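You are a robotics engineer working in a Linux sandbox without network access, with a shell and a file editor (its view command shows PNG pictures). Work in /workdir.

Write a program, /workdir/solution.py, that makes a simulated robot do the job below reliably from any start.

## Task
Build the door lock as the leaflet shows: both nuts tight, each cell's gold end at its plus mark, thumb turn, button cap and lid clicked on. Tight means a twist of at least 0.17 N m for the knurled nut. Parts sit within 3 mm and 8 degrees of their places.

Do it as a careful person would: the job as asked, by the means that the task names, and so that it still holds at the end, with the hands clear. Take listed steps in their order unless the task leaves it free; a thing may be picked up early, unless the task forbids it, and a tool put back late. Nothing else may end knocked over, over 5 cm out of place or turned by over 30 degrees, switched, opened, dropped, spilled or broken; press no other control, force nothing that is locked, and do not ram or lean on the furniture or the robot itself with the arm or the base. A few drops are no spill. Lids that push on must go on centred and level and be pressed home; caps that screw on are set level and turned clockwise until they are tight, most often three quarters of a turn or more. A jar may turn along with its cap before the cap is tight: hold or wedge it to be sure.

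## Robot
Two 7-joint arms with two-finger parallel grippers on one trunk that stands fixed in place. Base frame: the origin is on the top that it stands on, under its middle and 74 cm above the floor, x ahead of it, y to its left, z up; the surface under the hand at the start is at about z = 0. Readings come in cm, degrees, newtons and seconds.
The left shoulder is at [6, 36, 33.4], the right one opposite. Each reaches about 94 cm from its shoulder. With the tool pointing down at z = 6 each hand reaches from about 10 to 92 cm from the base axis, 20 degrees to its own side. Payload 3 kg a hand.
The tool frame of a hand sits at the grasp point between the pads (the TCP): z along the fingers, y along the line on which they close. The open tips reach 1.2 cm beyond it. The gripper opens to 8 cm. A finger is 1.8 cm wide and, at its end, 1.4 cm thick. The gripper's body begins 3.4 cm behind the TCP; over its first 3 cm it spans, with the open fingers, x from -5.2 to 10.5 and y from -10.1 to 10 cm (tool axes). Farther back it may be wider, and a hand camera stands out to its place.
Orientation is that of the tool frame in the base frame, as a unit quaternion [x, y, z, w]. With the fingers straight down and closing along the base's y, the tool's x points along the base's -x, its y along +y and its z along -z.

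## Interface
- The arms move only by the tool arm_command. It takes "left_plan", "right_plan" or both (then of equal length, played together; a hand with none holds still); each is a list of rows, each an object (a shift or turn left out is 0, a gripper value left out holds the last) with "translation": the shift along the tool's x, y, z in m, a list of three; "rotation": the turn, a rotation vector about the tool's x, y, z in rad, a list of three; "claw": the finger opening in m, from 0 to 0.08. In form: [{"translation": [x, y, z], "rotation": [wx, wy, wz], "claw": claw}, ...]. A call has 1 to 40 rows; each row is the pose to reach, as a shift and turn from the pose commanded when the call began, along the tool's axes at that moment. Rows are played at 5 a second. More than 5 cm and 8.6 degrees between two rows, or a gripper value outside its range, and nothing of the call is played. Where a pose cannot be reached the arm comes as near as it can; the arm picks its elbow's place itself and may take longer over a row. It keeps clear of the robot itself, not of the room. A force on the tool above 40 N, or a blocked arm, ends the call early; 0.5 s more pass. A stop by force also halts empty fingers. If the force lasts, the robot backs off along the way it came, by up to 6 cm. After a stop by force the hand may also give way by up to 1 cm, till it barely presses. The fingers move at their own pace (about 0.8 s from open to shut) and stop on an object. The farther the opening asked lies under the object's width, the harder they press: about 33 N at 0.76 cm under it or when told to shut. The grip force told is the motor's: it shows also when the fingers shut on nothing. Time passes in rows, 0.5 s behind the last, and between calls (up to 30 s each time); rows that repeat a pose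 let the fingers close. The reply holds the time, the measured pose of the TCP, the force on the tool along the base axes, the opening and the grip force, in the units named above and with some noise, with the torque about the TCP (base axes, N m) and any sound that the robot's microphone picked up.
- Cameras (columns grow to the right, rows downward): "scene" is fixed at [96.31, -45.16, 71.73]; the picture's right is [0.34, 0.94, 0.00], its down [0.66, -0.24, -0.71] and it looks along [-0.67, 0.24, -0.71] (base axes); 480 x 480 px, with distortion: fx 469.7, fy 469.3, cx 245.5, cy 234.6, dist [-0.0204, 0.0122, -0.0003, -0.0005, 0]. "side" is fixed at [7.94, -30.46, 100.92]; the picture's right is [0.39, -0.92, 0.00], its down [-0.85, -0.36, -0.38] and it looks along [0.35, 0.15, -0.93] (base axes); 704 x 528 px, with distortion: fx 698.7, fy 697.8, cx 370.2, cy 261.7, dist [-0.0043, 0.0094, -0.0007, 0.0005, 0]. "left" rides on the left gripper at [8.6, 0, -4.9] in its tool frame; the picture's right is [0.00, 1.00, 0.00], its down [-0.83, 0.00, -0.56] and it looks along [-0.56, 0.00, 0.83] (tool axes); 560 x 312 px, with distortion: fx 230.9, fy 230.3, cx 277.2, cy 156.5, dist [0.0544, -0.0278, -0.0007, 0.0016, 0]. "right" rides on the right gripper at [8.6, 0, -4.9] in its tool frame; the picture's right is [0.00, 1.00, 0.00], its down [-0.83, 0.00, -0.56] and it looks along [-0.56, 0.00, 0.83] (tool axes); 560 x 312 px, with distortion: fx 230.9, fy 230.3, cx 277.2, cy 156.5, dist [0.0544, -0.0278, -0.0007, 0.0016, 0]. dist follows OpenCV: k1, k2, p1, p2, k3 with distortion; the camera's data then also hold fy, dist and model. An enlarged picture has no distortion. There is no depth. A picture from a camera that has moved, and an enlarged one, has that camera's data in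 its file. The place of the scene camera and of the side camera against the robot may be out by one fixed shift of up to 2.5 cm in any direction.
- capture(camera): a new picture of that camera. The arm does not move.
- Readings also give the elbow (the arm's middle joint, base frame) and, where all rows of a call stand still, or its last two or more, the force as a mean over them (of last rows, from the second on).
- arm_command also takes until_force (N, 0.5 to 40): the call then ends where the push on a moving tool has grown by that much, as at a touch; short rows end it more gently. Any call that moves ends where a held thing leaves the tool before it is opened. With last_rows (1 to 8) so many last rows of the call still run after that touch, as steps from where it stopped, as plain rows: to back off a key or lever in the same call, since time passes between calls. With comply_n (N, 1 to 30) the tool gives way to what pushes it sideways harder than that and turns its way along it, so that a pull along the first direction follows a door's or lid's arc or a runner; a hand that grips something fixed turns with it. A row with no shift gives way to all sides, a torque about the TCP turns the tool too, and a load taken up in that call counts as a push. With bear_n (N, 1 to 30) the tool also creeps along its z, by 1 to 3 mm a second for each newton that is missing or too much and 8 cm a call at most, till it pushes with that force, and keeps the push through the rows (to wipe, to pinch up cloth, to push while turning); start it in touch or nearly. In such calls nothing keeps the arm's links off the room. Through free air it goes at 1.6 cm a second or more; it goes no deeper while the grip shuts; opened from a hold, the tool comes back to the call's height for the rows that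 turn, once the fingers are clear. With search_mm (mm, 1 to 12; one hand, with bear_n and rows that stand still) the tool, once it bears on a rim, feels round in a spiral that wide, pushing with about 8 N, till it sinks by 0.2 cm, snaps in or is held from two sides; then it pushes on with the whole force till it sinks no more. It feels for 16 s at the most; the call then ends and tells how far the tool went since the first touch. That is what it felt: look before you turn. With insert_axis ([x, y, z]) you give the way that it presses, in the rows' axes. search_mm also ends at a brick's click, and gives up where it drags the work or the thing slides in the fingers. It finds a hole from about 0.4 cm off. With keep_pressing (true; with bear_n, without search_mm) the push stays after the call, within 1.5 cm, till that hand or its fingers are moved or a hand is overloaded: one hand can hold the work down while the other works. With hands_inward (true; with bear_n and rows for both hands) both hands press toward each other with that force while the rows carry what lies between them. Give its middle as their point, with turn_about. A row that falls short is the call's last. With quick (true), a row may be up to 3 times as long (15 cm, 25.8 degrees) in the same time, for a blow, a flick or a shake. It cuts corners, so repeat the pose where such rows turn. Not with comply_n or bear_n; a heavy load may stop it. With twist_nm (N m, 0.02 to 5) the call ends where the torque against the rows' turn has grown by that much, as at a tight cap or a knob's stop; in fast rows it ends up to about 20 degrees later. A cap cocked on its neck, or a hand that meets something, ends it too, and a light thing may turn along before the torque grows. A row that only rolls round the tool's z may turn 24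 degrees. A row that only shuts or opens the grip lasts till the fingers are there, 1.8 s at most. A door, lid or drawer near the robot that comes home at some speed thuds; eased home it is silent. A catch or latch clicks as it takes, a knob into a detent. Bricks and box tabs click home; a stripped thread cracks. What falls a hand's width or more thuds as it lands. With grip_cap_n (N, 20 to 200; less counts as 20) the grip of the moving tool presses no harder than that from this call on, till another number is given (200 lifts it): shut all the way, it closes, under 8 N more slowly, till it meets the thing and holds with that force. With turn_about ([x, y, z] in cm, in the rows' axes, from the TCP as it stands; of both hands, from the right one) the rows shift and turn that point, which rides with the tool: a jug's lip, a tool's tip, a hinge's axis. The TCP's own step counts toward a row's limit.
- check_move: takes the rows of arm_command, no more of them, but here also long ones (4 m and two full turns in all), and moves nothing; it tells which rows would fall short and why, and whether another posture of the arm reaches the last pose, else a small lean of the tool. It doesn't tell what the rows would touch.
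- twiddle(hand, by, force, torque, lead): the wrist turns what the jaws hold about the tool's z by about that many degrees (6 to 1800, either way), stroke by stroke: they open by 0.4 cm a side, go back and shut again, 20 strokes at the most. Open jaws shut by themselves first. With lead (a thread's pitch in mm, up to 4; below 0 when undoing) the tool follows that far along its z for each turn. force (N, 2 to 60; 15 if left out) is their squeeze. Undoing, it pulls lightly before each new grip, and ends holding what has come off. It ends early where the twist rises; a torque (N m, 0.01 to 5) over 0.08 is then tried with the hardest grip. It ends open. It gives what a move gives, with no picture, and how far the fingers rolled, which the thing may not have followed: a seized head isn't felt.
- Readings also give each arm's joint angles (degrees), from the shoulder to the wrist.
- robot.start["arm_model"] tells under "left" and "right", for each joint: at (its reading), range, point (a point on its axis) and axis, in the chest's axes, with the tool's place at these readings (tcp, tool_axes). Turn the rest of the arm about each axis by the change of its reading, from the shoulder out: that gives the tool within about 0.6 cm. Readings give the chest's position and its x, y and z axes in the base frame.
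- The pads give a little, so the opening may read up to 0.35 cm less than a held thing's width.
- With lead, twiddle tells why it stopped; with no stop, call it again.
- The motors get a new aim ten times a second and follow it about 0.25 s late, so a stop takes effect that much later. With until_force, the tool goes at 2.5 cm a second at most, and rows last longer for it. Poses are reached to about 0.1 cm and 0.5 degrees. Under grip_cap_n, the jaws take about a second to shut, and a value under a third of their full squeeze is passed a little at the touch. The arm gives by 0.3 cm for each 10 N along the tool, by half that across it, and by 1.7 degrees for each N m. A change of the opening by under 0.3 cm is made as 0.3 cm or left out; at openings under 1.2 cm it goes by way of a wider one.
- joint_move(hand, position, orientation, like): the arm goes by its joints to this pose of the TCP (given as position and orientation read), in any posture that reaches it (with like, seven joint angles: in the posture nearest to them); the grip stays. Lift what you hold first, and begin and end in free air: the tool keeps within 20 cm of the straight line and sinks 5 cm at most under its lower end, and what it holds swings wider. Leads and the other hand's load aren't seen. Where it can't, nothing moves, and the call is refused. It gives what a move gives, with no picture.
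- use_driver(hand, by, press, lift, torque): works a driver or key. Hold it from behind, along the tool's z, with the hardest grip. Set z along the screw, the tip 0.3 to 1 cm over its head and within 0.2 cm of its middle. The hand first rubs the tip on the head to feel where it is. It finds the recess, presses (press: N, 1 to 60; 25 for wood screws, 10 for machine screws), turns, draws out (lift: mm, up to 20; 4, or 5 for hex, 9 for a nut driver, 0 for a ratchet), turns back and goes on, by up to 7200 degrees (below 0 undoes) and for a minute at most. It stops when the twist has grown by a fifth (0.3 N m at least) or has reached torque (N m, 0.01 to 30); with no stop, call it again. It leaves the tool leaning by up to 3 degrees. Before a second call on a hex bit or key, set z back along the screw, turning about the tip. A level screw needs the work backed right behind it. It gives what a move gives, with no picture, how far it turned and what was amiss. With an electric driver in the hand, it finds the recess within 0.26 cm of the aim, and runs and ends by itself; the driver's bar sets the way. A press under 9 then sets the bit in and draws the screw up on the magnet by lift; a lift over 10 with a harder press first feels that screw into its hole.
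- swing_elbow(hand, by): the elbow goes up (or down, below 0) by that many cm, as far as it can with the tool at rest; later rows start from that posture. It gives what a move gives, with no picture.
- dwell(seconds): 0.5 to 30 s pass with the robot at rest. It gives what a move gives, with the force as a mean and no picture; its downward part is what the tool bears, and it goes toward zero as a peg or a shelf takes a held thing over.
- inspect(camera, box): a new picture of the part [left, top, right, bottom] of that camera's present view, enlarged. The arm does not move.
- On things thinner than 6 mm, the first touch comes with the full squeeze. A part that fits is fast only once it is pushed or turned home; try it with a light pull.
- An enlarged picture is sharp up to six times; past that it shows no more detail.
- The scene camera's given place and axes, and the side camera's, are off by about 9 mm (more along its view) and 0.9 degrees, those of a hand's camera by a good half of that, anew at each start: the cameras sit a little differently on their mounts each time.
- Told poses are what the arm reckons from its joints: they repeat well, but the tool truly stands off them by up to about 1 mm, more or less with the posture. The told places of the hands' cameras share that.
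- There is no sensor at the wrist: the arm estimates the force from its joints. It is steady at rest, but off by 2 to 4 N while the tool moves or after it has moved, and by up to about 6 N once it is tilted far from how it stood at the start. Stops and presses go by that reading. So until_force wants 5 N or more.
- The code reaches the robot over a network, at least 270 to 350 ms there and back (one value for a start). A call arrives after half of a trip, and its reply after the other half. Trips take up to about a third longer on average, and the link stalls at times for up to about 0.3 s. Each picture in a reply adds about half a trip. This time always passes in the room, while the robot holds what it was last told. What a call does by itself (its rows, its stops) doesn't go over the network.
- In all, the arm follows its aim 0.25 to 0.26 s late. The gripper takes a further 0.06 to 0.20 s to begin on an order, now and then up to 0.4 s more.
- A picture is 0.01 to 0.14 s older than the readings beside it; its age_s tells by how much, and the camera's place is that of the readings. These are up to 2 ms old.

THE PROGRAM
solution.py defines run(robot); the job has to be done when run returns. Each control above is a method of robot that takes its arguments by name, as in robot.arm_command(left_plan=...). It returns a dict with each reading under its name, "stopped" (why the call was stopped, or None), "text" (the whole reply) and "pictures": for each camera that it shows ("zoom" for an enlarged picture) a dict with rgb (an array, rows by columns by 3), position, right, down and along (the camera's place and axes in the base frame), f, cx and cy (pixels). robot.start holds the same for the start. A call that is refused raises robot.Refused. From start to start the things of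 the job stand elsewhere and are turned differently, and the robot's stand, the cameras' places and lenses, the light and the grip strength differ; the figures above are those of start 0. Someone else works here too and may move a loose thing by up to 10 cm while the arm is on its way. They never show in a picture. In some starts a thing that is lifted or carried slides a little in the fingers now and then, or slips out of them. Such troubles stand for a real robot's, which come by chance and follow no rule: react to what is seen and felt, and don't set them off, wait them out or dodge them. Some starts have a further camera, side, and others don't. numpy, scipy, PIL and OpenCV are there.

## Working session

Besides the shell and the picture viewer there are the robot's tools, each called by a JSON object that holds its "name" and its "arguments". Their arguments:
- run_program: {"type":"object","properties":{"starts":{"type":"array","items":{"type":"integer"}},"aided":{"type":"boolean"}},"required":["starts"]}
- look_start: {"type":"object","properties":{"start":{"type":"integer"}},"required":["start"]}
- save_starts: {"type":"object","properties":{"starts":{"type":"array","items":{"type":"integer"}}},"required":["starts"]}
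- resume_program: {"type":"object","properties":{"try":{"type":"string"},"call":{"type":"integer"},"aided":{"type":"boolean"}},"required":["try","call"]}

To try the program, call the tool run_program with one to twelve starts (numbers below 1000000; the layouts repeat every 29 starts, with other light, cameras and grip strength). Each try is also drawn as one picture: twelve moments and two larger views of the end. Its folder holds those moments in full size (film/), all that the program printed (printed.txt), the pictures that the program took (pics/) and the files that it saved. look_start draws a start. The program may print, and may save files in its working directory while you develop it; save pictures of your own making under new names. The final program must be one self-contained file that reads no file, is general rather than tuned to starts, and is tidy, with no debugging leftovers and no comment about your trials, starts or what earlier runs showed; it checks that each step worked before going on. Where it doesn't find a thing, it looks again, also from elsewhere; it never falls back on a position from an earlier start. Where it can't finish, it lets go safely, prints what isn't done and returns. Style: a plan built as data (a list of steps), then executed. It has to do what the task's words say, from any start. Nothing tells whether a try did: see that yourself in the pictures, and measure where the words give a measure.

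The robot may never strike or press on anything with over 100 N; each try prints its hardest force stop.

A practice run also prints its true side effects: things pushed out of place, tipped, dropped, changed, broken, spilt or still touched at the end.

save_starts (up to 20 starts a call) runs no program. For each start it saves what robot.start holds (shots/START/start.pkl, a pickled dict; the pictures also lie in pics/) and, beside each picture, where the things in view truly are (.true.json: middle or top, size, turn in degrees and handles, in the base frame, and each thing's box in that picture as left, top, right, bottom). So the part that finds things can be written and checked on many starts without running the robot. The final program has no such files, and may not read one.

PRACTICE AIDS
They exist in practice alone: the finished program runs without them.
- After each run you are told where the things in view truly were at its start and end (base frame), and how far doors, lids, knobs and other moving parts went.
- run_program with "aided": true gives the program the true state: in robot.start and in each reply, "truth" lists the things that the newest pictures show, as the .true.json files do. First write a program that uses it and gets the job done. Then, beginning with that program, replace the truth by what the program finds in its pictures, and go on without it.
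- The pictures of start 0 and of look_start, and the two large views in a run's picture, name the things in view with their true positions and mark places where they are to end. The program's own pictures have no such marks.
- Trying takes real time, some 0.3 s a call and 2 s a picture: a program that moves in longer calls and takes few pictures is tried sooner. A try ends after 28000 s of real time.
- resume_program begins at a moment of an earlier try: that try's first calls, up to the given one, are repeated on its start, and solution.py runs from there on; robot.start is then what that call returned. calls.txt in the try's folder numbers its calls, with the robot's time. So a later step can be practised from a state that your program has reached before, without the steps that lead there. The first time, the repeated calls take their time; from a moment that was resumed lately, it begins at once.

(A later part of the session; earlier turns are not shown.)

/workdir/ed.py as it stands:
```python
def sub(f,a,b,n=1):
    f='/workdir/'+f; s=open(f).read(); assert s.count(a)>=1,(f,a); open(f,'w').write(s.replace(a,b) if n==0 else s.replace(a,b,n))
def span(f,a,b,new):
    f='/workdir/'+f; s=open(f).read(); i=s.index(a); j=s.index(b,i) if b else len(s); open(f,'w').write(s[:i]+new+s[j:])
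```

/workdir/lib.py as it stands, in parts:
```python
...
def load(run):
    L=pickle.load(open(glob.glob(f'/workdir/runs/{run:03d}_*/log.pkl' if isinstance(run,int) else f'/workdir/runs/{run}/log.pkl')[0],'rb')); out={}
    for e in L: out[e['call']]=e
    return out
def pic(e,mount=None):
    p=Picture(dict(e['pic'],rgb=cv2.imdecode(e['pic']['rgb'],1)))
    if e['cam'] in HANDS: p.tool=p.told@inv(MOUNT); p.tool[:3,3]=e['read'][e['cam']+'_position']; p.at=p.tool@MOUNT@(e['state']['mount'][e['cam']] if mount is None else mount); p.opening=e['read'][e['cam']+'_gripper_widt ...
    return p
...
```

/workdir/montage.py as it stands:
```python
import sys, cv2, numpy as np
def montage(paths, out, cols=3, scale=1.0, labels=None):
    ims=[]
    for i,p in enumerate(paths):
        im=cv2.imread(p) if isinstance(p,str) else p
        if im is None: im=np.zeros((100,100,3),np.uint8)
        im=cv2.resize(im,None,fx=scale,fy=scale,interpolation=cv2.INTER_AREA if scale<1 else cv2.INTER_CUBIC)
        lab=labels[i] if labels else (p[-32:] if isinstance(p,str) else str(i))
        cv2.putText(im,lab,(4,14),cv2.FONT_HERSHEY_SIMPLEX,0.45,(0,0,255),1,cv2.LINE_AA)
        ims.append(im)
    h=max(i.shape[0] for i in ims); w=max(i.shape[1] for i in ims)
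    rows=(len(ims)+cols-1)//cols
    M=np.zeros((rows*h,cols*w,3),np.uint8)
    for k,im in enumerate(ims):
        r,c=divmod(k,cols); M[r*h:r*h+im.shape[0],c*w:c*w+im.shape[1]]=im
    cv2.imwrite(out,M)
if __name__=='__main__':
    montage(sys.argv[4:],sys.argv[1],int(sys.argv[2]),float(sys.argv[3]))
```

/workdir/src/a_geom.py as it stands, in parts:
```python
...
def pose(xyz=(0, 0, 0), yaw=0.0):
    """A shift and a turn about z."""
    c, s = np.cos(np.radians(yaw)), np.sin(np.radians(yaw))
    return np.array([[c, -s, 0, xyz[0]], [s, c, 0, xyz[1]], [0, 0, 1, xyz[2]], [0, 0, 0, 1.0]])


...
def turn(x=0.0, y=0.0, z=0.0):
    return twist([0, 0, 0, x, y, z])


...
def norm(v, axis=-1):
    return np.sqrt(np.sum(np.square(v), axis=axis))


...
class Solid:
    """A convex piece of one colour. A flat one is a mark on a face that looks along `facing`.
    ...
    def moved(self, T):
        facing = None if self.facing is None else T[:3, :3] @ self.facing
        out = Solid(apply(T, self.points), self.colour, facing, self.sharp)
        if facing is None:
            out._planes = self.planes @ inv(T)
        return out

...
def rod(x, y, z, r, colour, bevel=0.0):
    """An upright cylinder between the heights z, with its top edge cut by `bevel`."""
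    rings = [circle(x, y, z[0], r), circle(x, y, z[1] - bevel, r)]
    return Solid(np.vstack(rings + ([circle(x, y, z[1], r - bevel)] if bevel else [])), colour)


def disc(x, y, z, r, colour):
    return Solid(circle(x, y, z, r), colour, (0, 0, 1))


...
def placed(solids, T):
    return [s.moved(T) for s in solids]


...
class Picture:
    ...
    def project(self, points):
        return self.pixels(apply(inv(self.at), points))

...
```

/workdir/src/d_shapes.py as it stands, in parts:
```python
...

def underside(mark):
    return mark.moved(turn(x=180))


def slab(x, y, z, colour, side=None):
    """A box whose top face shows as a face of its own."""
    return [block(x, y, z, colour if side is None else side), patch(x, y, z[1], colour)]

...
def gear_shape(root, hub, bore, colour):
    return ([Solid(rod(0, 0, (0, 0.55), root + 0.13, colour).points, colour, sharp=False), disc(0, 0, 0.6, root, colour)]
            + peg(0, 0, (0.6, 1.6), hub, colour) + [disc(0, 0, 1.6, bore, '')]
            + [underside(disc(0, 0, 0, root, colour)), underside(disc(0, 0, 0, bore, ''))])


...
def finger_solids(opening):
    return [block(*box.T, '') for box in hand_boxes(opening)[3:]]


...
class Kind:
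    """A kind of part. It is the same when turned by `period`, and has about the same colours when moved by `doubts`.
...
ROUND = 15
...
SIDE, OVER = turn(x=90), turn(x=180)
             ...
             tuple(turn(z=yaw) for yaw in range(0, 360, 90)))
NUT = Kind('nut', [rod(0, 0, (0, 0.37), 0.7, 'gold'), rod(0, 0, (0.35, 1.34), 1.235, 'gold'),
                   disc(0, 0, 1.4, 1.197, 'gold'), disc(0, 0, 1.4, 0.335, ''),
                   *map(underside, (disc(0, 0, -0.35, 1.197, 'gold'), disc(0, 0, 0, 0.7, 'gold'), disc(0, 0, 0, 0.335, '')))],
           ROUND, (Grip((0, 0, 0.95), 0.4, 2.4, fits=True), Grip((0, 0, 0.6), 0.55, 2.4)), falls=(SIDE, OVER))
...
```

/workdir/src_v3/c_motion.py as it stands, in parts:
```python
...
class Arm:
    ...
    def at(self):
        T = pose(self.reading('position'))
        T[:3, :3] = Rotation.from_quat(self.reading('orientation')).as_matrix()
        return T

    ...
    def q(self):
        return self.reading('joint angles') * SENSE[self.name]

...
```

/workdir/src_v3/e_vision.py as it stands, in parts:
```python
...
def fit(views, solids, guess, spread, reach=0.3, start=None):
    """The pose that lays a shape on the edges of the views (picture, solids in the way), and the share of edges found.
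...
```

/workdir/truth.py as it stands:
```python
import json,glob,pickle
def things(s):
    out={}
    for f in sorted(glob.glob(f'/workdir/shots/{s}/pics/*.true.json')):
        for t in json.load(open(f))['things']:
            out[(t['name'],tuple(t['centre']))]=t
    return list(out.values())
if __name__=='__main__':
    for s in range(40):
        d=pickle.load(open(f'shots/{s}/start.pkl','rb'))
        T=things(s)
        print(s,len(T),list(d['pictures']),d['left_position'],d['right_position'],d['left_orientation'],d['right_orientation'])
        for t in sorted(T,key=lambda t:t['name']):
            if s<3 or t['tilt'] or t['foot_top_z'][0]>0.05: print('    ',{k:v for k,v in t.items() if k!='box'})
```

```bash
cd /workdir && cat > t_y.py <<'E'
from lib import *
S=pickle.load(open('set_close.pkl','rb'))
A=[d for d in S if d['kind']=='nut' and d['t'] and d['t']['tilt']>150]
U=[d for d in S if d['kind']=='nut' and d['t'] and d['t']['tilt']<20]
print(len(A),len(U))
ims=[];names=[]
for d in A[::max(1,len(A)//12)][:12]+U[::len(U)//8][:8]:
    p=pic(d['e']); c=p.project(np.array(d['t']['centre'])); r=2.2*p.focal[0]/norm(p.at[:3,3]-d['t']['centre'])
    M=np.array([[150/r,0,150-150/r*c[0]],[0,150/r,150-150/r*c[1]]]); ims.append(cv2.warpAffine(p.rgb[...,::-1],M,(300,300),flags=cv2.INTER_CUBIC))
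    v=p.at[:3,3]-d['t']['centre']; names.append(f"{d['run'][1:]} t{d['t']['tilt']} a{np.degrees(np.arccos(v[2]/norm(v))):.0f} d{norm(v):.0f}")
montage(ims,'view/a.png',5,1,names)
E
python t_y.py
```

```text
4 73
```

View /workdir/view/a.png

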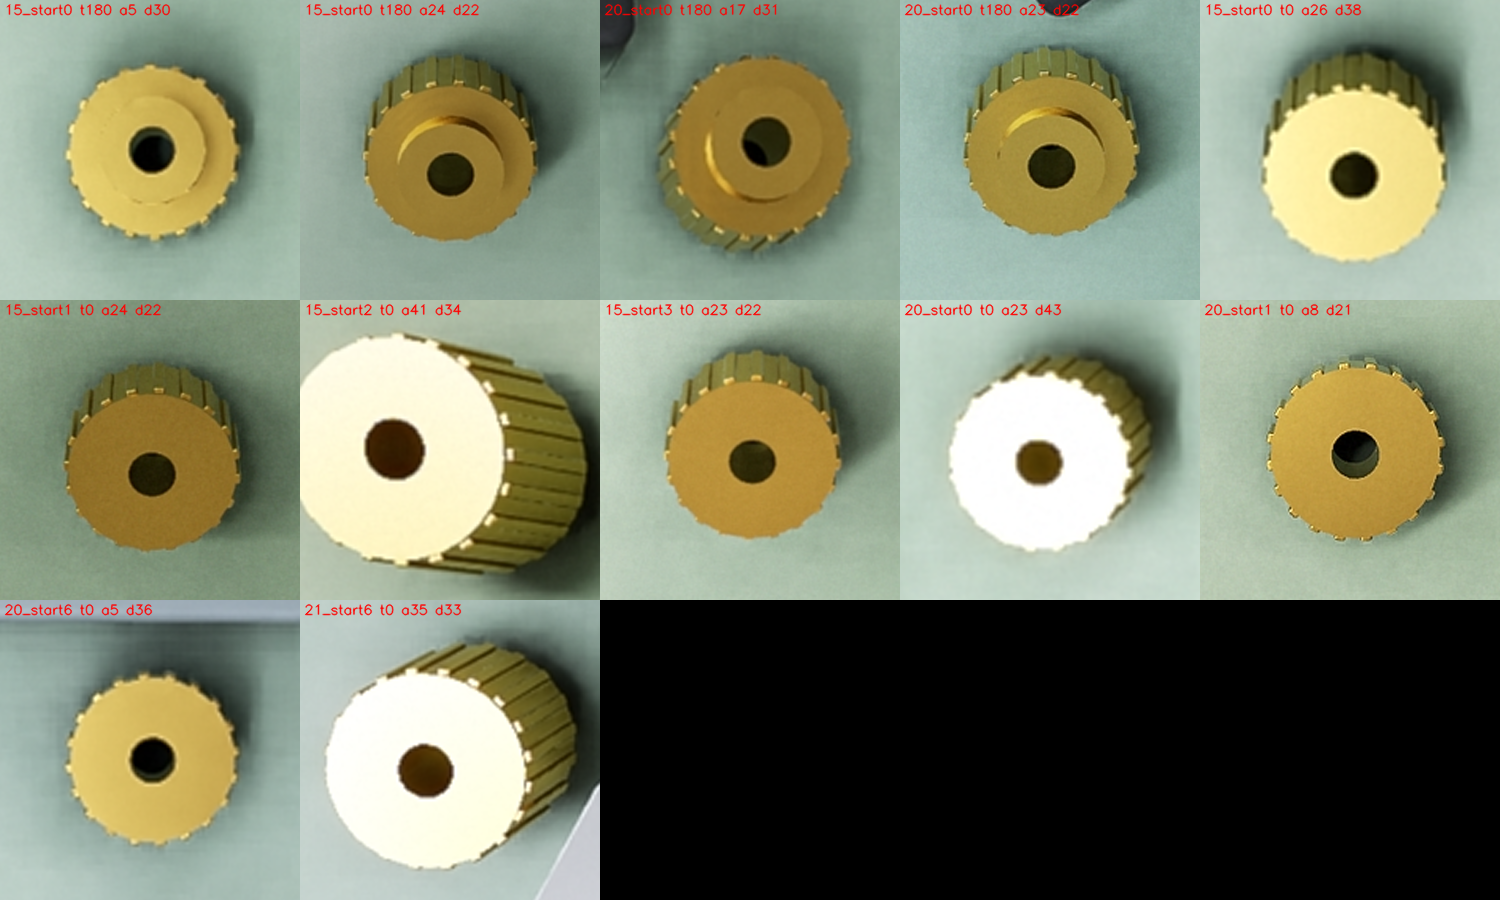

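```bash
cd /workdir && python - <<'E'
from ed import *
sub('src/d_shapes.py',"""def underside(mark):
    return mark.moved(turn(x=180))
""","""def underside(mark):
    return mark.moved(turn(x=180))


def blurred(solid):
    return Solid(solid.points, solid.colour, solid.facing, sharp=False)
""")
sub('src/d_shapes.py',"Solid(rod(0, 0, (0, 0.55), root + 0.13, colour).points, colour, sharp=False)","blurred(rod(0, 0, (0, 0.55), root + 0.13, colour))")
sub('src/d_shapes.py',"[rod(0, 0, (0, 0.37), 0.7, 'gold'), rod(0, 0, (0.35, 1.34), 1.235, 'gold'),","[blurred(rod(0, 0, (0, 0.37), 0.72, 'gold')), rod(0, 0, (0.35, 1.34), 1.235, 'gold'),")
sub('src/d_shapes.py',"*map(underside, (disc(0, 0, -0.35, 1.197, 'gold'), disc(0, 0, 0, 0.7, 'gold'), disc(0, 0, 0, 0.335, '')))],","underside(disc(0, 0, -0.33, 1.197, 'gold')), underside(disc(0, 0, 0, 0.335, ''))],")
E
python t_id.py 0 fall nut & python t_id.py 1 fall nut; wait; (python t_id.py 0 up nut & python t_id.py 1 up nut; wait)
```

```text
ok  15_start0 424 nut true 180 got 180 0:0.63/0.76/141 90:0.45/0.39/44 180:0.71/0.85/139
ok  15_start0 428 nut true 180 got 180 0:0.74/0.89/197 90:0.37/0.42/134 180:0.85/1.03/193
ok  15_start1 462 nut true 90 got 90 0:0.44/0.31/119 90:0.84/0.80/38 180:0.41/0.32/118
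ok  15_start1 463 nut true 90 got 90 0:0.41/0.30/119 90:0.85/0.79/39 180:0.42/0.33/118
ok  15_start1 467 nut true 90 got 90 0:0.40/0.30/120 90:0.95/0.82/40 180:0.38/0.34/116
ok  15_start1 478 nut true 90 got 90 0:0.50/0.44/123 90:0.91/0.85/95 180:0.47/0.44/122
ok  15_start1 479 nut true 90 got 90 0:0.47/0.41/123 90:0.89/0.86/95 180:0.47/0.46/123
ok  15_start1 507 nut true 90 got 90 0:0.48/0.36/110 90:0.97/0.95/35 180:0.46/0.39/109
ok  15_start1 525 nut true 90 got 90 0:0.47/0.38/106 90:0.89/0.68/36 180:0.48/0.42/104
ok  15_start1 517 nut true 90 got 90 0:0.39/0.31/191 90:0.81/0.66/63 180:0.43/0.37/186
BAD 15_start1 536 nut true 90 got 90 0:0.49/0.51/109 90:0.71/0.68/111 180:0.65/0.66/110
BAD 15_start1 537 nut true 90 got 90 0:0.49/0.50/109 90:0.71/0.69/111 180:0.65/0.65/110
ok  15_start1 582 nut true 90 got 90 0:0.47/0.45/219 90:0.82/0.83/180 180:0.45/0.47/212
ok  15_start1 583 nut true 90 got 90 0:0.47/0.44/219 90:0.84/0.86/180 180:0.43/0.45/212
ok  15_start1 627 nut true 90 got 90 0:0.32/0.26/144 90:0.86/0.80/59 180:0.35/0.29/143
ok  15_start1 613 nut true 90 got 90 0:0.49/0.53/149 90:0.85/0.85/123 180:0.50/0.58/146
ok  15_start1 636 nut true 90 got 90 0:0.54/0.52/108 90:0.85/0.84/86 180:0.52/0.55/106
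ok  15_start1 644 nut true 90 got 90 0:0.41/0.28/121 90:0.70/0.58/40 180:0.38/0.26/120
ok  15_start1 645 nut true 90 got 90 0:0.43/0.29/122 90:0.78/0.64/69 180:0.37/0.28/120
ok  15_start1 650 nut true 90 got 90 0:0.29/0.23/192 90:0.88/0.75/81 180:0.43/0.38/186
ok  15_start1 665 nut true 90 got 90 0:0.52/0.51/125 90:0.87/0.85/102 180:0.54/0.60/122
ok  15_start1 657 nut true 90 got 90 0:0.43/0.36/106 90:0.93/0.72/45 180:0.37/0.32/106
ok  15_start1 694 nut true 90 got 90 0:0.53/0.51/108 90:0.91/0.90/86 180:0.50/0.56/106
ok  15_start1 680 nut true 90 got 90 0:0.32/0.26/144 90:0.92/0.84/59 180:0.32/0.28/143
ok  15_start1 705 nut true 90 got 90 0:0.32/0.22/139 90:1.00/1.01/44 180:0.34/0.27/138
ok  15_start1 743 nut true 90 got 90 0:0.34/0.27/152 90:0.92/0.92/48 180:0.35/0.31/150
BAD 15_start1 702 nut true 90 got 90 0:0.35/0.24/200 90:0.71/0.68/65 180:0.30/0.22/195
ok  15_start1 717 nut true 90 got 90 0:0.46/0.52/125 90:0.80/0.64/134 180:0.57/0.66/133
ok  15_start1 769 nut true 90 got 90 0:0.40/0.27/108 90:0.69/0.57/74 180:0.32/0.24/106
ok  15_start1 762 nut true 90 got 90 0:0.50/0.39/106 90:0.95/0.98/42 180:0.42/0.36/106
BAD 15_start1 771 nut true 90 got 90 0:0.46/0.28/108 90:0.70/0.58/37 180:0.35/0.26/107
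BAD 15_start1 770 nut true 90 got 90 0:0.41/0.30/108 90:0.76/0.62/37 180:0.34/0.26/106
ok  15_start1 781 nut true 90 got 90 0:0.37/0.31/107 90:0.89/0.69/46 180:0.41/0.36/104
ok  15_start1 774 nut true 90 got 90 0:0.34/0.26/191 90:0.81/0.69/81 180:0.44/0.38/185
ok  15_start1 799 nut true 90 got 90 0:0.38/0.30/197 90:0.94/0.91/62 180:0.37/0.34/195
ok  15_start1 791 nut true 90 got 90 0:0.50/0.48/125 90:0.84/0.80/102 180:0.46/0.49/122
ok  15_start1 814 nut true 90 got 90 0:0.49/0.57/128 90:0.79/0.63/136 180:0.62/0.70/136
ok  15_start1 802 nut true 90 got 90 0:0.33/0.25/139 90:1.00/1.01/44 180:0.34/0.26/138
ok  15_start1 847 nut true 90 got 90 0:0.46/0.37/103 90:1.00/1.03/33 180:0.43/0.37/102
ok  15_start1 834 nut true 90 got 90 0:0.31/0.27/144 90:0.88/0.82/59 180:0.33/0.30/144
ok  15_start1 848 nut true 90 got 90 0:0.59/0.48/103 90:0.97/1.01/33 180:0.52/0.45/103
ok  15_start1 862 nut true 90 got 90 0:0.35/0.27/191 90:0.84/0.69/81 180:0.42/0.37/186
BAD 15_start1 870 nut true 90 got 90 0:0.44/0.28/108 90:0.68/0.58/38 180:0.35/0.25/107
BAD 15_start1 871 nut true 90 got 90 0:0.45/0.29/108 90:0.68/0.60/38 180:0.46/0.34/109
ok  15_start1 875 nut true 90 got 90 0:0.36/0.30/106 90:0.91/0.73/46 180:0.42/0.37/106
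ok  15_start1 880 nut true 90 got 90 0:0.47/0.51/110 90:0.82/0.63/116 180:0.53/0.61/112
ok  15_start1 881 nut true 90 got 90 0:0.46/0.49/110 90:0.77/0.63/116 180:0.61/0.70/114
ok  15_start1 885 nut true 90 got 90 0:0.57/0.57/124 90:0.89/0.85/102 180:0.56/0.56/122
ok  15_start1 896 nut true 90 got 90 0:0.37/0.27/139 90:1.00/0.99/44 180:0.37/0.28/138
BAD 15_start1 893 nut true 90 got 90 0:0.42/0.28/198 90:0.72/0.69/65 180:0.28/0.20/196
ok  15_start1 938 nut true 90 got 90 0:0.32/0.26/152 90:0.92/0.94/61 180:0.34/0.29/151
ok  15_start1 908 nut true 90 got 90 0:0.48/0.54/127 90:0.79/0.62/135 180:0.61/0.71/135
ok  15_start1 956 nut true 90 got 90 0:0.44/0.36/106 90:0.98/1.02/42 180:0.44/0.38/106
ok  15_start1 964 nut true 90 got 90 0:0.44/0.27/108 90:0.89/0.69/37 180:0.35/0.27/106
BAD 15_start1 965 nut true 90 got 90 0:0.41/0.29/108 90:0.70/0.58/37 180:0.32/0.24/107
BAD 15_start1 966 nut true 90 got 90 0:0.42/0.30/108 90:0.73/0.60/37 180:0.34/0.26/108
ok  15_start1 969 nut true 90 got 90 0:0.40/0.32/192 90:0.80/0.68/81 180:0.43/0.36/186
ok  15_start1 985 nut true 90 got 90 0:0.56/0.57/126 90:0.87/0.82/102 180:0.57/0.61/121
ok  15_start1 976 nut true 90 got 90 0:0.46/0.37/106 90:0.93/0.72/46 180:0.41/0.34/106
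ok  15_start1 1014 nut true 90 got 90 0:0.51/0.50/108 90:0.87/0.87/86 180:0.51/0.54/106
ok  15_start1 999 nut true 90 got 90 0:0.37/0.27/144 90:0.90/0.83/59 180:0.34/0.30/143
ok  15_start1 1025 nut true 90 got 90 0:0.29/0.23/139 90:1.00/0.98/44 180:0.36/0.28/138
ok  15_start1 1022 nut true 90 got 90 0:0.40/0.37/197 90:0.91/0.89/64 180:0.38/0.35/195
ok  15_start1 1038 nut true 90 got 90 0:0.47/0.54/126 90:0.82/0.65/135 180:0.59/0.66/134
ok  15_start1 1026 nut true 90 got 90 0:0.37/0.26/140 90:0.98/0.99/44 180:0.33/0.27/138
ok  15_start1 1083 nut true 90 got 90 0:0.46/0.37/106 90:0.98/1.01/42 180:0.42/0.36/106
ok  15_start1 1065 nut true 90 got 90 0:0.28/0.21/151 90:0.90/0.82/48 180:0.29/0.22/150
BAD 15_start1 1091 nut true 90 got 90 0:0.37/0.26/108 90:0.66/0.55/38 180:0.34/0.25/108
BAD 15_start1 1090 nut true 90 got 90 0:0.35/0.25/108 90:0.67/0.52/48 180:0.38/0.28/105
ok  15_start1 1101 nut true 90 got 90 0:0.42/0.35/106 90:0.91/0.70/46 180:0.42/0.37/106
ok  15_start1 1094 nut true 90 got 90 0:0.32/0.25/191 90:0.84/0.70/80 180:0.40/0.35/190
ok  15_start1 1125 nut true 90 got 90 0:0.35/0.27/144 90:0.88/0.81/59 180:0.34/0.28/143
ok  15_start1 1110 nut true 90 got 90 0:0.50/0.50/125 90:0.87/0.84/102 180:0.52/0.56/122
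ok  15_start1 1147 nut true 90 got 90 0:0.45/0.39/200 90:0.75/0.79/123 180:0.25/0.24/192
ok  15_start1 1139 nut true 90 got 90 0:0.53/0.53/108 90:0.88/0.88/86 180:0.58/0.63/106
ok  15_start1 1151 nut true 90 got 90 0:0.32/0.24/139 90:0.98/0.99/55 180:0.36/0.27/138
ok  15_start1 1150 nut true 90 got 90 0:0.32/0.24/139 90:0.95/0.96/44 180:0.33/0.26/138
ok  15_start1 1165 nut true 90 got 90 0:0.47/0.55/125 90:0.77/0.63/134 180:0.60/0.67/134
ok  15_start1 1154 nut true 90 got 90 0:0.30/0.22/123 90:0.63/0.41/82 180:0.38/0.35/119
ok  15_start1 1197 nut true 90 got 90 0:0.49/0.40/103 90:1.00/1.04/33 180:0.35/0.29/102
ok  15_start1 1173 nut true 90 got 90 0:0.34/0.25/144 90:0.90/0.82/59 180:0.31/0.26/144
ok  15_start1 1200 nut true 90 got 90 0:0.46/0.25/72 90:0.96/0.61/27 180:0.42/0.22/70
ok  15_start1 1214 nut true 90 got 90 0:0.46/0.49/110 90:0.79/0.64/116 180:0.58/0.65/111
ok  15_start1 1219 nut true 90 got 90 0:0.40/0.32/191 90:0.83/0.66/63 180:0.40/0.35/190
ok  15_start1 1215 nut true 90 got 90 0:0.45/0.50/110 90:0.80/0.64/116 180:0.58/0.64/113
BAD 15_start1 1224 nut true 90 got 90 0:0.46/0.46/109 90:0.71/0.69/112 180:0.65/0.64/110
BAD 15_start1 1223 nut true 90 got 90 0:0.46/0.47/109 90:0.71/0.70/112 180:0.60/0.62/110
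ok  15_start1 1248 nut true 90 got 90 0:0.28/0.25/144 90:0.88/0.80/59 180:0.34/0.30/143
ok  15_start1 1233 nut true 90 got 90 0:0.57/0.53/124 90:0.88/0.87/102 180:0.60/0.66/121
ok  15_start1 1270 nut true 90 got 90 0:0.49/0.37/202 90:0.85/0.77/123 180:0.42/0.34/198
ok  15_start1 1262 nut true 90 got 90 0:0.52/0.54/108 90:0.86/0.84/86 180:0.50/0.55/107
ok  15_start1 1274 nut true 90 got 90 0:0.37/0.28/139 90:0.95/0.95/44 180:0.31/0.24/138
ok  15_start1 1273 nut true 90 got 90 0:0.31/0.21/139 90:0.98/1.00/44 180:0.31/0.25/138
ok  15_start1 1288 nut true 90 got 90 0:0.47/0.55/127 90:0.80/0.65/136 180:0.60/0.69/135
ok  15_start1 1277 nut true 90 got 90 0:0.23/0.18/123 90:0.72/0.50/105 180:0.41/0.37/119
ok  15_start1 1319 nut true 90 got 90 0:0.48/0.38/103 90:1.00/1.02/33 180:0.38/0.31/102
ok  15_start1 1300 nut true 90 got 90 0:0.36/0.29/144 90:0.86/0.80/59 180:0.34/0.30/143
ok  15_start1 1338 nut true 90 got 90 0:0.48/0.51/108 90:0.82/0.62/116 180:0.56/0.62/112
ok  15_start1 1322 nut true 90 got 90 0:0.41/0.23/71 90:0.97/0.60/31 180:0.44/0.21/63
ok  15_start1 1343 nut true 90 got 90 0:0.35/0.28/191 90:0.81/0.68/80 180:0.40/0.34/190
ok  15_start1 1339 nut true 90 got 90 0:0.48/0.51/108 90:0.78/0.65/116 180:0.57/0.64/113
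BAD 15_start1 1348 nut true 90 got 90 0:0.47/0.48/109 90:0.71/0.69/112 180:0.57/0.57/109
BAD 15_start1 1347 nut true 90 got 180 0:0.50/0.52/109 90:0.63/0.61/112 180:0.64/0.65/109
ok  15_start1 1365 nut true 90 got 90 0:0.45/0.30/197 90:0.58/0.50/105 180:0.46/0.35/195
ok  15_start1 1357 nut true 90 got 90 0:0.52/0.51/124 90:0.84/0.83/102 180:0.57/0.63/121
ok  15_start1 1369 nut true 90 got 90 0:0.37/0.27/139 90:0.95/0.97/44 180:0.38/0.29/138
ok  15_start1 1368 nut true 90 got 90 0:0.37/0.26/139 90:0.95/0.93/44 180:0.36/0.28/138
ok  15_start1 1383 nut true 90 got 90 0:0.47/0.55/127 90:0.82/0.65/136 180:0.58/0.66/135
ok  15_start1 1372 nut true 90 got 90 0:0.29/0.23/121 90:0.62/0.45/53 180:0.37/0.33/118
ok  15_start1 1414 nut true 90 got 90 0:0.50/0.40/103 90:0.97/0.97/33 180:0.41/0.35/102
ok  15_start1 1395 nut true 90 got 90 0:0.31/0.26/144 90:0.88/0.81/59 180:0.35/0.30/143
ok  15_start1 1418 nut true 90 got 90 0:0.39/0.24/72 90:1.00/0.69/32 180:0.35/0.20/71
ok  15_start1 1415 nut true 90 got 90 0:0.45/0.36/103 90:0.97/1.01/33 180:0.30/0.24/102
ok  15_start1 1445 nut true 90 got 90 0:0.43/0.44/125 90:0.89/0.86/102 180:0.58/0.63/123
ok  15_start1 1436 nut true 90 got 90 0:0.38/0.28/191 90:0.88/0.75/81 180:0.43/0.37/186
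ok  15_start1 1475 nut true 90 got 90 0:0.54/0.53/109 90:0.89/0.88/87 180:0.50/0.54/108
ok  15_start1 1460 nut true 90 got 90 0:0.28/0.22/144 90:0.88/0.80/59 180:0.32/0.28/144
BAD 15_start1 1484 nut true 90 got 90 0:0.42/0.28/120 90:0.69/0.56/51 180:0.37/0.28/118
ok  15_start1 1483 nut true 90 got 90 0:0.36/0.26/121 90:0.67/0.56/51 180:0.40/0.30/121
ok  15_start1 1492 nut true 90 got 90 0:0.42/0.34/106 90:0.91/0.70/45 180:0.46/0.39/103
ok  15_start1 1489 nut true 90 got 90 0:0.30/0.24/191 90:0.84/0.70/63 180:0.39/0.34/190
ok  15_start1 1507 nut true 90 got 90 0:0.33/0.26/203 90:0.98/0.88/82 180:0.36/0.30/202
ok  15_start1 1503 nut true 90 got 90 0:0.54/0.53/125 90:0.89/0.88/102 180:0.55/0.61/123
ok  20_start0 689 nut true 180 got 180 0:0.72/0.85/197 90:0.43/0.49/139 180:0.87/1.04/193
ok  20_start0 681 nut true 180 got 180 0:0.69/0.82/147 90:0.36/0.39/94 180:0.85/1.02/145
ok  20_start1 586 nut true 90 got 90 0:0.36/0.32/125 90:0.80/0.76/54 180:0.44/0.39/123
ok  20_start1 585 nut true 90 got 90 0:0.38/0.34/125 90:0.83/0.82/54 180:0.43/0.38/123
ok  20_start1 588 nut true 90 got 90 0:0.36/0.33/125 90:0.79/0.78/42 180:0.44/0.38/123
BAD 20_start1 587 nut true 90 got 90 0:0.32/0.29/125 90:0.74/0.75/42 180:0.41/0.36/123
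ok  20_start1 596 nut true 90 got 90 0:0.50/0.54/127 90:0.69/0.76/102 180:0.41/0.42/125
ok  20_start1 595 nut true 90 got 90 0:0.48/0.51/127 90:0.86/1.00/81 180:0.43/0.45/125
ok  20_start1 598 nut true 90 got 90 0:0.50/0.52/127 90:0.84/0.97/81 180:0.46/0.46/124
ok  20_start1 597 nut true 90 got 90 0:0.46/0.51/127 90:0.86/1.00/81 180:0.45/0.46/125
ok  20_start1 625 nut true 90 got 90 0:0.31/0.27/108 90:0.81/0.83/37 180:0.42/0.37/106
ok  20_start1 624 nut true 90 got 90 0:0.36/0.32/108 90:0.85/0.86/46 180:0.39/0.34/108
ok  20_start1 649 nut true 90 got 90 0:0.38/0.35/133 90:0.88/1.02/43 180:0.36/0.33/132
ok  20_start1 626 nut true 90 got 90 0:0.37/0.33/108 90:0.85/0.85/46 180:0.39/0.35/107
ok  20_start1 663 nut true 90 got 90 0:0.47/0.53/137 90:0.89/0.88/103 180:0.45/0.49/131
ok  20_start1 650 nut true 90 got 90 0:0.39/0.32/131 90:0.74/0.85/43 180:0.34/0.31/132
ok  20_start1 665 nut true 90 got 90 0:0.47/0.53/137 90:0.89/0.89/105 180:0.42/0.46/132
ok  20_start1 664 nut true 90 got 90 0:0.45/0.51/137 90:0.87/0.86/106 180:0.48/0.54/131
ok  20_start1 689 nut true 90 got 90 0:0.56/0.57/109 90:0.85/0.99/68 180:0.53/0.50/108
ok  20_start1 666 nut true 90 got 90 0:0.45/0.51/137 90:0.91/0.91/105 180:0.47/0.50/131
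ok  20_start1 691 nut true 90 got 90 0:0.56/0.55/109 90:0.87/1.00/68 180:0.53/0.52/108
ok  20_start1 690 nut true 90 got 90 0:0.52/0.54/109 90:0.82/0.95/68 180:0.49/0.47/108
ok  20_start1 712 nut true 90 got 90 0:0.37/0.31/133 90:0.90/1.04/42 180:0.42/0.38/132
ok  20_start1 711 nut true 90 got 90 0:0.36/0.33/134 90:0.98/1.11/42 180:0.36/0.33/132
ok  20_start1 725 nut true 90 got 90 0:0.45/0.51/139 90:0.88/0.85/106 180:0.45/0.51/134
ok  20_start1 724 nut true 90 got 90 0:0.46/0.52/139 90:0.89/0.89/106 180:0.51/0.55/131
ok  20_start1 727 nut true 90 got 90 0:0.42/0.47/139 90:0.91/0.91/106 180:0.44/0.49/134
ok  20_start1 726 nut true 90 got 90 0:0.50/0.56/139 90:0.84/0.84/106 180:0.50/0.54/135
ok  20_start1 753 nut true 90 got 90 0:0.51/0.50/109 90:0.82/0.94/68 180:0.47/0.46/108
ok  20_start1 752 nut true 90 got 90 0:0.50/0.51/109 90:0.85/0.98/68 180:0.54/0.53/108
ok  20_start1 759 nut true 90 got 90 0:0.46/0.42/206 90:0.78/0.88/83 180:0.41/0.38/198
ok  20_start1 754 nut true 90 got 90 0:0.52/0.54/109 90:0.84/0.97/68 180:0.54/0.54/108
ok  20_start1 763 nut true 90 got 90 0:0.46/0.49/122 90:0.89/0.91/102 180:0.43/0.45/121
ok  20_start1 762 nut true 90 got 90 0:0.44/0.46/122 90:0.93/0.95/102 180:0.45/0.48/121
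ok  20_start1 765 nut true 90 got 90 0:0.48/0.50/122 90:0.82/0.91/82 180:0.47/0.49/122
ok  20_start1 764 nut true 90 got 90 0:0.46/0.48/122 90:0.87/0.89/102 180:0.45/0.48/121
ok  20_start1 780 nut true 90 got 90 0:0.45/0.50/205 90:0.80/0.94/134 180:0.54/0.58/200
ok  20_start1 776 nut true 90 got 90 0:0.57/0.68/120 90:0.76/0.91/87 180:0.57/0.67/118
ok  20_start1 784 nut true 90 got 90 0:0.44/0.47/122 90:0.85/0.87/102 180:0.48/0.51/121
ok  20_start1 783 nut true 90 got 90 0:0.49/0.52/122 90:0.87/0.89/102 180:0.45/0.47/121
ok  20_start1 786 nut true 90 got 90 0:0.47/0.49/122 90:0.88/0.90/102 180:0.42/0.44/121
ok  20_start1 785 nut true 90 got 90 0:0.45/0.48/122 90:0.84/0.86/102 180:0.54/0.57/121
ok  20_start1 801 nut true 90 got 90 0:0.43/0.39/206 90:0.93/1.06/83 180:0.40/0.36/201
ok  20_start1 797 nut true 90 got 90 0:0.57/0.68/120 90:0.79/0.95/87 180:0.53/0.62/119
ok  20_start1 805 nut true 90 got 90 0:0.45/0.48/122 90:0.91/0.93/102 180:0.48/0.51/121
ok  20_start1 804 nut true 90 got 90 0:0.48/0.50/122 90:0.87/0.89/102 180:0.49/0.52/121
ok  20_start1 807 nut true 90 got 90 0:0.43/0.46/122 90:0.79/0.90/81 180:0.48/0.51/121
ok  20_start1 806 nut true 90 got 90 0:0.47/0.50/122 90:0.79/0.90/81 180:0.48/0.51/121
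ok  20_start1 818 nut true 90 got 90 0:0.57/0.68/120 90:0.85/0.92/103 180:0.50/0.58/119
ok  20_start1 822 nut true 90 got 90 0:0.60/0.71/205 90:0.81/0.96/139 180:0.62/0.72/198
ok  20_start1 845 nut true 90 got 90 0:0.38/0.35/210 90:0.74/0.85/66 180:0.37/0.35/203
ok  20_start1 846 nut true 90 got 90 0:0.39/0.35/210 90:0.74/0.84/67 180:0.39/0.36/203
ok  20_start1 847 nut true 90 got 90 0:0.39/0.35/210 90:0.74/0.84/66 180:0.37/0.35/203
ok  20_start1 848 nut true 90 got 90 0:0.41/0.37/210 90:0.67/0.78/84 180:0.37/0.35/203
ok  20_start1 851 nut true 90 got 90 0:0.49/0.49/118 90:0.61/0.63/38 180:0.50/0.50/117
ok  20_start1 854 nut true 90 got 90 0:0.46/0.54/127 90:0.81/0.96/103 180:0.56/0.66/123
ok  20_start1 863 nut true 90 got 90 0:0.46/0.52/145 90:0.78/0.90/111 180:0.50/0.58/146
ok  20_start1 881 nut true 90 got 90 0:0.43/0.40/106 90:0.97/1.13/33 180:0.42/0.39/106
ok  20_start1 908 nut true 90 got 90 0:0.47/0.53/124 90:0.80/0.94/86 180:0.57/0.65/122
ok  20_start1 915 nut true 90 got 90 0:0.48/0.48/138 90:0.85/0.96/89 180:0.39/0.41/136
ok  20_start1 916 nut true 90 got 90 0:0.43/0.43/138 90:0.82/0.92/88 180:0.46/0.49/136
ok  20_start1 925 nut true 90 got 90 0:0.42/0.48/143 90:0.83/0.96/113 180:0.51/0.59/145
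ok  20_start1 938 nut true 90 got 90 0:0.46/0.52/108 90:0.83/0.97/72 180:0.45/0.52/105
ok  20_start1 946 nut true 90 got 90 0:0.50/0.50/117 90:0.72/0.82/72 180:0.51/0.52/115
ok  20_start1 958 nut true 90 got 90 0:0.48/0.55/124 90:0.81/0.94/85 180:0.55/0.62/121
ok  20_start1 965 nut true 90 got 90 0:0.51/0.51/137 90:0.80/0.89/88 180:0.50/0.53/134
ok  20_start1 967 nut true 90 got 90 0:0.44/0.44/137 90:0.85/0.95/89 180:0.41/0.41/134
ok  20_start1 966 nut true 90 got 90 0:0.49/0.47/137 90:0.80/0.89/88 180:0.47/0.49/134
ok  20_start1 991 nut true 90 got 90 0:0.43/0.48/108 90:0.92/0.98/90 180:0.57/0.66/105
ok  20_start1 976 nut true 90 got 90 0:0.44/0.51/144 90:0.79/0.92/111 180:0.50/0.58/139
ok  20_start1 1000 nut true 90 got 90 0:0.48/0.47/117 90:0.83/0.94/75 180:0.44/0.44/117
ok  20_start1 999 nut true 90 got 90 0:0.48/0.48/117 90:0.76/0.83/75 180:0.50/0.51/116
ok  20_start1 1019 nut true 90 got 90 0:0.38/0.39/138 90:0.82/0.92/89 180:0.44/0.43/136
ok  20_start1 1012 nut true 90 got 90 0:0.53/0.61/124 90:0.77/0.90/85 180:0.59/0.70/121
ok  20_start1 1021 nut true 90 got 90 0:0.44/0.46/138 90:0.82/0.91/89 180:0.40/0.42/137
ok  20_start1 1020 nut true 90 got 90 0:0.46/0.47/138 90:0.83/0.92/89 180:0.48/0.49/135
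ok  20_start1 1044 nut true 90 got 90 0:0.44/0.49/107 90:0.81/0.94/75 180:0.49/0.55/105
ok  20_start1 1030 nut true 90 got 90 0:0.44/0.50/143 90:0.81/0.95/113 180:0.51/0.60/145
ok  20_start1 1053 nut true 90 got 90 0:0.48/0.46/118 90:0.70/0.79/73 180:0.50/0.50/117
ok  20_start1 1052 nut true 90 got 90 0:0.49/0.50/118 90:0.64/0.73/74 180:0.46/0.48/117
ok  20_start1 1072 nut true 90 got 90 0:0.49/0.48/138 90:0.85/0.96/89 180:0.27/0.27/135
BAD 20_start1 1065 nut true 90 got 90 0:0.54/0.62/124 90:0.79/0.92/87 180:0.61/0.70/122
ok  20_start1 1074 nut true 90 got 90 0:0.39/0.40/138 90:0.89/1.02/90 180:0.46/0.47/136
ok  20_start1 1096 nut true 90 got 90 0:0.45/0.51/109 90:0.77/0.90/73 180:0.50/0.58/107
ok  20_start1 1073 nut true 90 got 90 0:0.48/0.47/138 90:0.82/0.92/89 180:0.43/0.44/136
ok  20_start1 1116 nut true 90 got 90 0:0.52/0.58/124 90:0.78/0.91/86 180:0.56/0.64/121
ok  20_start1 1082 nut true 90 got 90 0:0.46/0.53/143 90:0.75/0.87/113 180:0.53/0.63/146
ok  20_start1 1124 nut true 90 got 90 0:0.50/0.52/137 90:0.84/0.93/89 180:0.46/0.48/136
ok  20_start1 1104 nut true 90 got 90 0:0.48/0.49/118 90:0.77/0.88/75 180:0.48/0.50/118
ok  20_start1 1134 nut true 90 got 90 0:0.43/0.50/143 90:0.87/0.90/127 180:0.47/0.55/145
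ok  20_start1 1123 nut true 90 got 90 0:0.41/0.41/137 90:0.80/0.88/89 180:0.41/0.43/135
ok  20_start1 1125 nut true 90 got 90 0:0.45/0.46/137 90:0.84/0.93/89 180:0.47/0.47/135
ok  20_start1 1155 nut true 90 got 90 0:0.51/0.52/117 90:0.65/0.74/73 180:0.41/0.43/117
ok  20_start1 1147 nut true 90 got 90 0:0.48/0.54/107 90:0.84/0.96/73 180:0.50/0.59/106
ok  21_start6 167 nut true 90 got 90 0:0.44/0.50/178 90:0.83/0.82/151 180:0.46/0.54/173
ok  21_start6 165 nut true 90 got 90 0:0.42/0.40/183 90:0.90/1.06/113 180:0.37/0.36/178
ok  21_start7 86 nut true 90 got 90 0:0.45/0.49/212 90:0.88/0.97/144 180:0.54/0.59/207
ok  21_start6 170 nut true 90 got 90 0:0.42/0.38/177 90:0.62/0.60/73 180:0.21/0.19/169
ok  21_start7 93 nut true 90 got 90 0:0.41/0.37/176 90:0.74/0.73/72 180:0.25/0.23/169
ok  21_start7 89 nut true 90 got 90 0:0.39/0.44/215 90:0.80/0.93/147 180:0.53/0.62/209
ok  21_start8 503 nut true 90 got 90 0:0.37/0.32/218 90:0.97/1.01/90 180:0.41/0.38/207
103 113 37
ok  21_start8 500 nut true 90 got 90 0:0.39/0.36/221 90:0.92/0.94/73 180:0.42/0.39/217
ok  21_start8 506 nut true 90 got 90 0:0.60/0.69/178 90:0.89/1.02/131 180:0.53/0.61/174
104 113 38
BAD 15_start1 61 nut true 0 got 180 0:0.80/0.95/122 90:0.47/0.38/38 180:0.85/1.02/121
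BAD 15_start16 68 nut true 0 got 180 0:0.79/0.95/116 90:0.43/0.36/37 180:0.85/1.02/114
BAD 15_start2 81 nut true 0 got 180 0:0.73/0.66/141 90:0.65/0.54/137 180:0.85/0.76/138
BAD 15_start5 47 nut true 0 got 180 0:0.80/0.95/118 90:0.45/0.36/38 180:0.86/1.04/117
BAD 20_start0 56 nut true 0 got 180 0:0.83/0.90/138 90:0.36/0.32/99 180:0.83/0.90/138
BAD 20_start1 402 nut true 0 got 180 0:0.78/0.94/202 90:0.34/0.24/157 180:0.84/1.01/199
BAD 20_start1 67 nut true 0 got 180 0:0.84/1.00/123 90:0.46/0.37/39 180:0.89/1.07/121
BAD 20_start6 44 nut true 0 got 180 0:0.86/0.80/117 90:0.32/0.21/38 180:0.88/0.80/115
BAD 20_start6 43 nut true 0 got 180 0:0.78/0.94/116 90:0.38/0.30/37 180:0.90/1.08/114
BAD 21_start4 52 nut true 0 got 180 0:0.76/0.83/122 90:0.37/0.27/38 180:0.83/0.91/121
28 36 15
BAD 21_start7 49 nut true 0 got 180 0:0.78/0.94/116 90:0.47/0.35/70 180:0.83/1.00/115
BAD 21_start8 84 nut true 0 got 180 0:0.71/0.85/146 90:0.33/0.25/46 180:0.81/0.97/144
33 37 16
```

```bash
cd /workdir && cat > t_y.py <<'E'
from lib import *
S=pickle.load(open('set_close.pkl','rb'))
A=[d for d in S if d['kind']=='nut' and d['t'] and (d['t']['tilt']>150 or d['t']['tilt']<20)]
V=[]
for d in A:
    p=pic(d['e']); v=p.at[:3,3]-d['t']['centre']; V.append(((p,placed(finger_solids(p.opening),p.tool)),pose((*d['guess'][:2,3],0)),np.degrees(np.arccos(v[2]/norm(v))),norm(v),d['t']['tilt']))
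def nut(R,r,h,fac):
    return Kind('nut',[blurred(rod(0,0,(0,.37),.72,'gold')),rod(0,0,(.35,1.34),R,'gold'),disc(0,0,1.4,r,'gold'),disc(0,0,1.4,h,''),underside(disc(0,0,-.33,r,'gold')),underside(disc(0,0,0,h,''))]+[Solid([(0.73, y, z) for y in (-0.19, 0.19) for z in (0, 0.33)], '', (1, 0, 0)).moved(turn(z=a)) for a in range(0, 360, 30)]*fac,ROUND,falls=(OVER,))
for par in [(1.235,1.197,.335,0),(1.21,1.17,.335,0),(1.19,1.16,.325,0),(1.21,1.19,.32,0),(1.21,1.17,.335,1)]:
    k=nut(*par); E=np.array([[fit([v],q.solids,g,(.8,.8,.03,.05,.05,8),.5)[1] for q in k.lies]+[a,dd,t] for v,g,a,dd,t in V])
    up=E[E[:,4]<20]; df=up[:,1]-up[:,0]
    print(par,'up mean',up[:,0].mean().round(3),'vert diff',np.sort(df[up[:,2]<15])[-3:].round(2),'slant diff',np.sort(df[up[:,2]>=15])[-3:].round(2),'over',(E[E[:,4]>20]@[-1,1,0,0,0]).round(2))
E
python t_y.py
```

```text
(1.235, 1.197, 0.335, 0) up mean 0.847 vert diff [0.04 0.05 0.08] slant diff [-0.    0.01  0.04] over [0.1  0.12 0.14 0.15]
(1.21, 1.17, 0.335, 0) up mean 0.872 vert diff [-0.07 -0.01 -0.01] slant diff [-0.09 -0.02  0.04] over [0.11 0.06 0.12 0.05]
(1.19, 1.16, 0.325, 0) up mean 0.805 vert diff [-0.1  -0.07 -0.06] slant diff [-0.15 -0.01  0.01] over [-0.04 -0.04 -0.   -0.09]
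(1.21, 1.19, 0.32, 0) up mean 0.903 vert diff [-0.03 -0.02  0.01] slant diff [-0.08 -0.04  0.07] over [0.11 0.16 0.11 0.16]
(1.21, 1.17, 0.335, 1) up mean 0.872 vert diff [-0.07 -0.01 -0.01] slant diff [-0.21 -0.05  0.09] over [0.11 0.08 0.13 0.05]
```

```bash
cd /workdir && sed -i 's/^for par in .*/for par in [(1.22,1.2,.315,0),(1.2,1.2,.31,0),(1.21,1.19,.305,0),(1.2,1.185,.315,0),(1.22,1.19,.315,0),(1.21,1.19,.315,1)]:/' t_y.py && python t_y.py
```

```text
(1.22, 1.2, 0.315, 0) up mean 0.879 vert diff [0.06 0.07 0.09] slant diff [-0.02 -0.01  0.02] over [0.15 0.12 0.11 0.17]
(1.2, 1.2, 0.31, 0) up mean 0.869 vert diff [-0.03  0.03  0.07] slant diff [-0.02 -0.02 -0.01] over [0.14 0.17 0.09 0.15]
(1.21, 1.19, 0.305, 0) up mean 0.893 vert diff [-0.01  0.02  0.03] slant diff [-0.07 -0.04  0.04] over [0.12 0.16 0.06 0.07]
(1.2, 1.185, 0.315, 0) up mean 0.882 vert diff [-0.03 -0.01  0.04] slant diff [-0.05 -0.05  0.07] over [0.09 0.07 0.07 0.09]
(1.22, 1.19, 0.315, 0) up mean 0.89 vert diff [0.01 0.03 0.03] slant diff [-0.06 -0.04  0.03] over [0.13 0.13 0.09 0.22]
(1.21, 1.19, 0.315, 1) up mean 0.902 vert diff [-0.04 -0.04  0.03] slant diff [-0.22 -0.05  0.02] over [0.12 0.17 0.18 0.1 ]
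```

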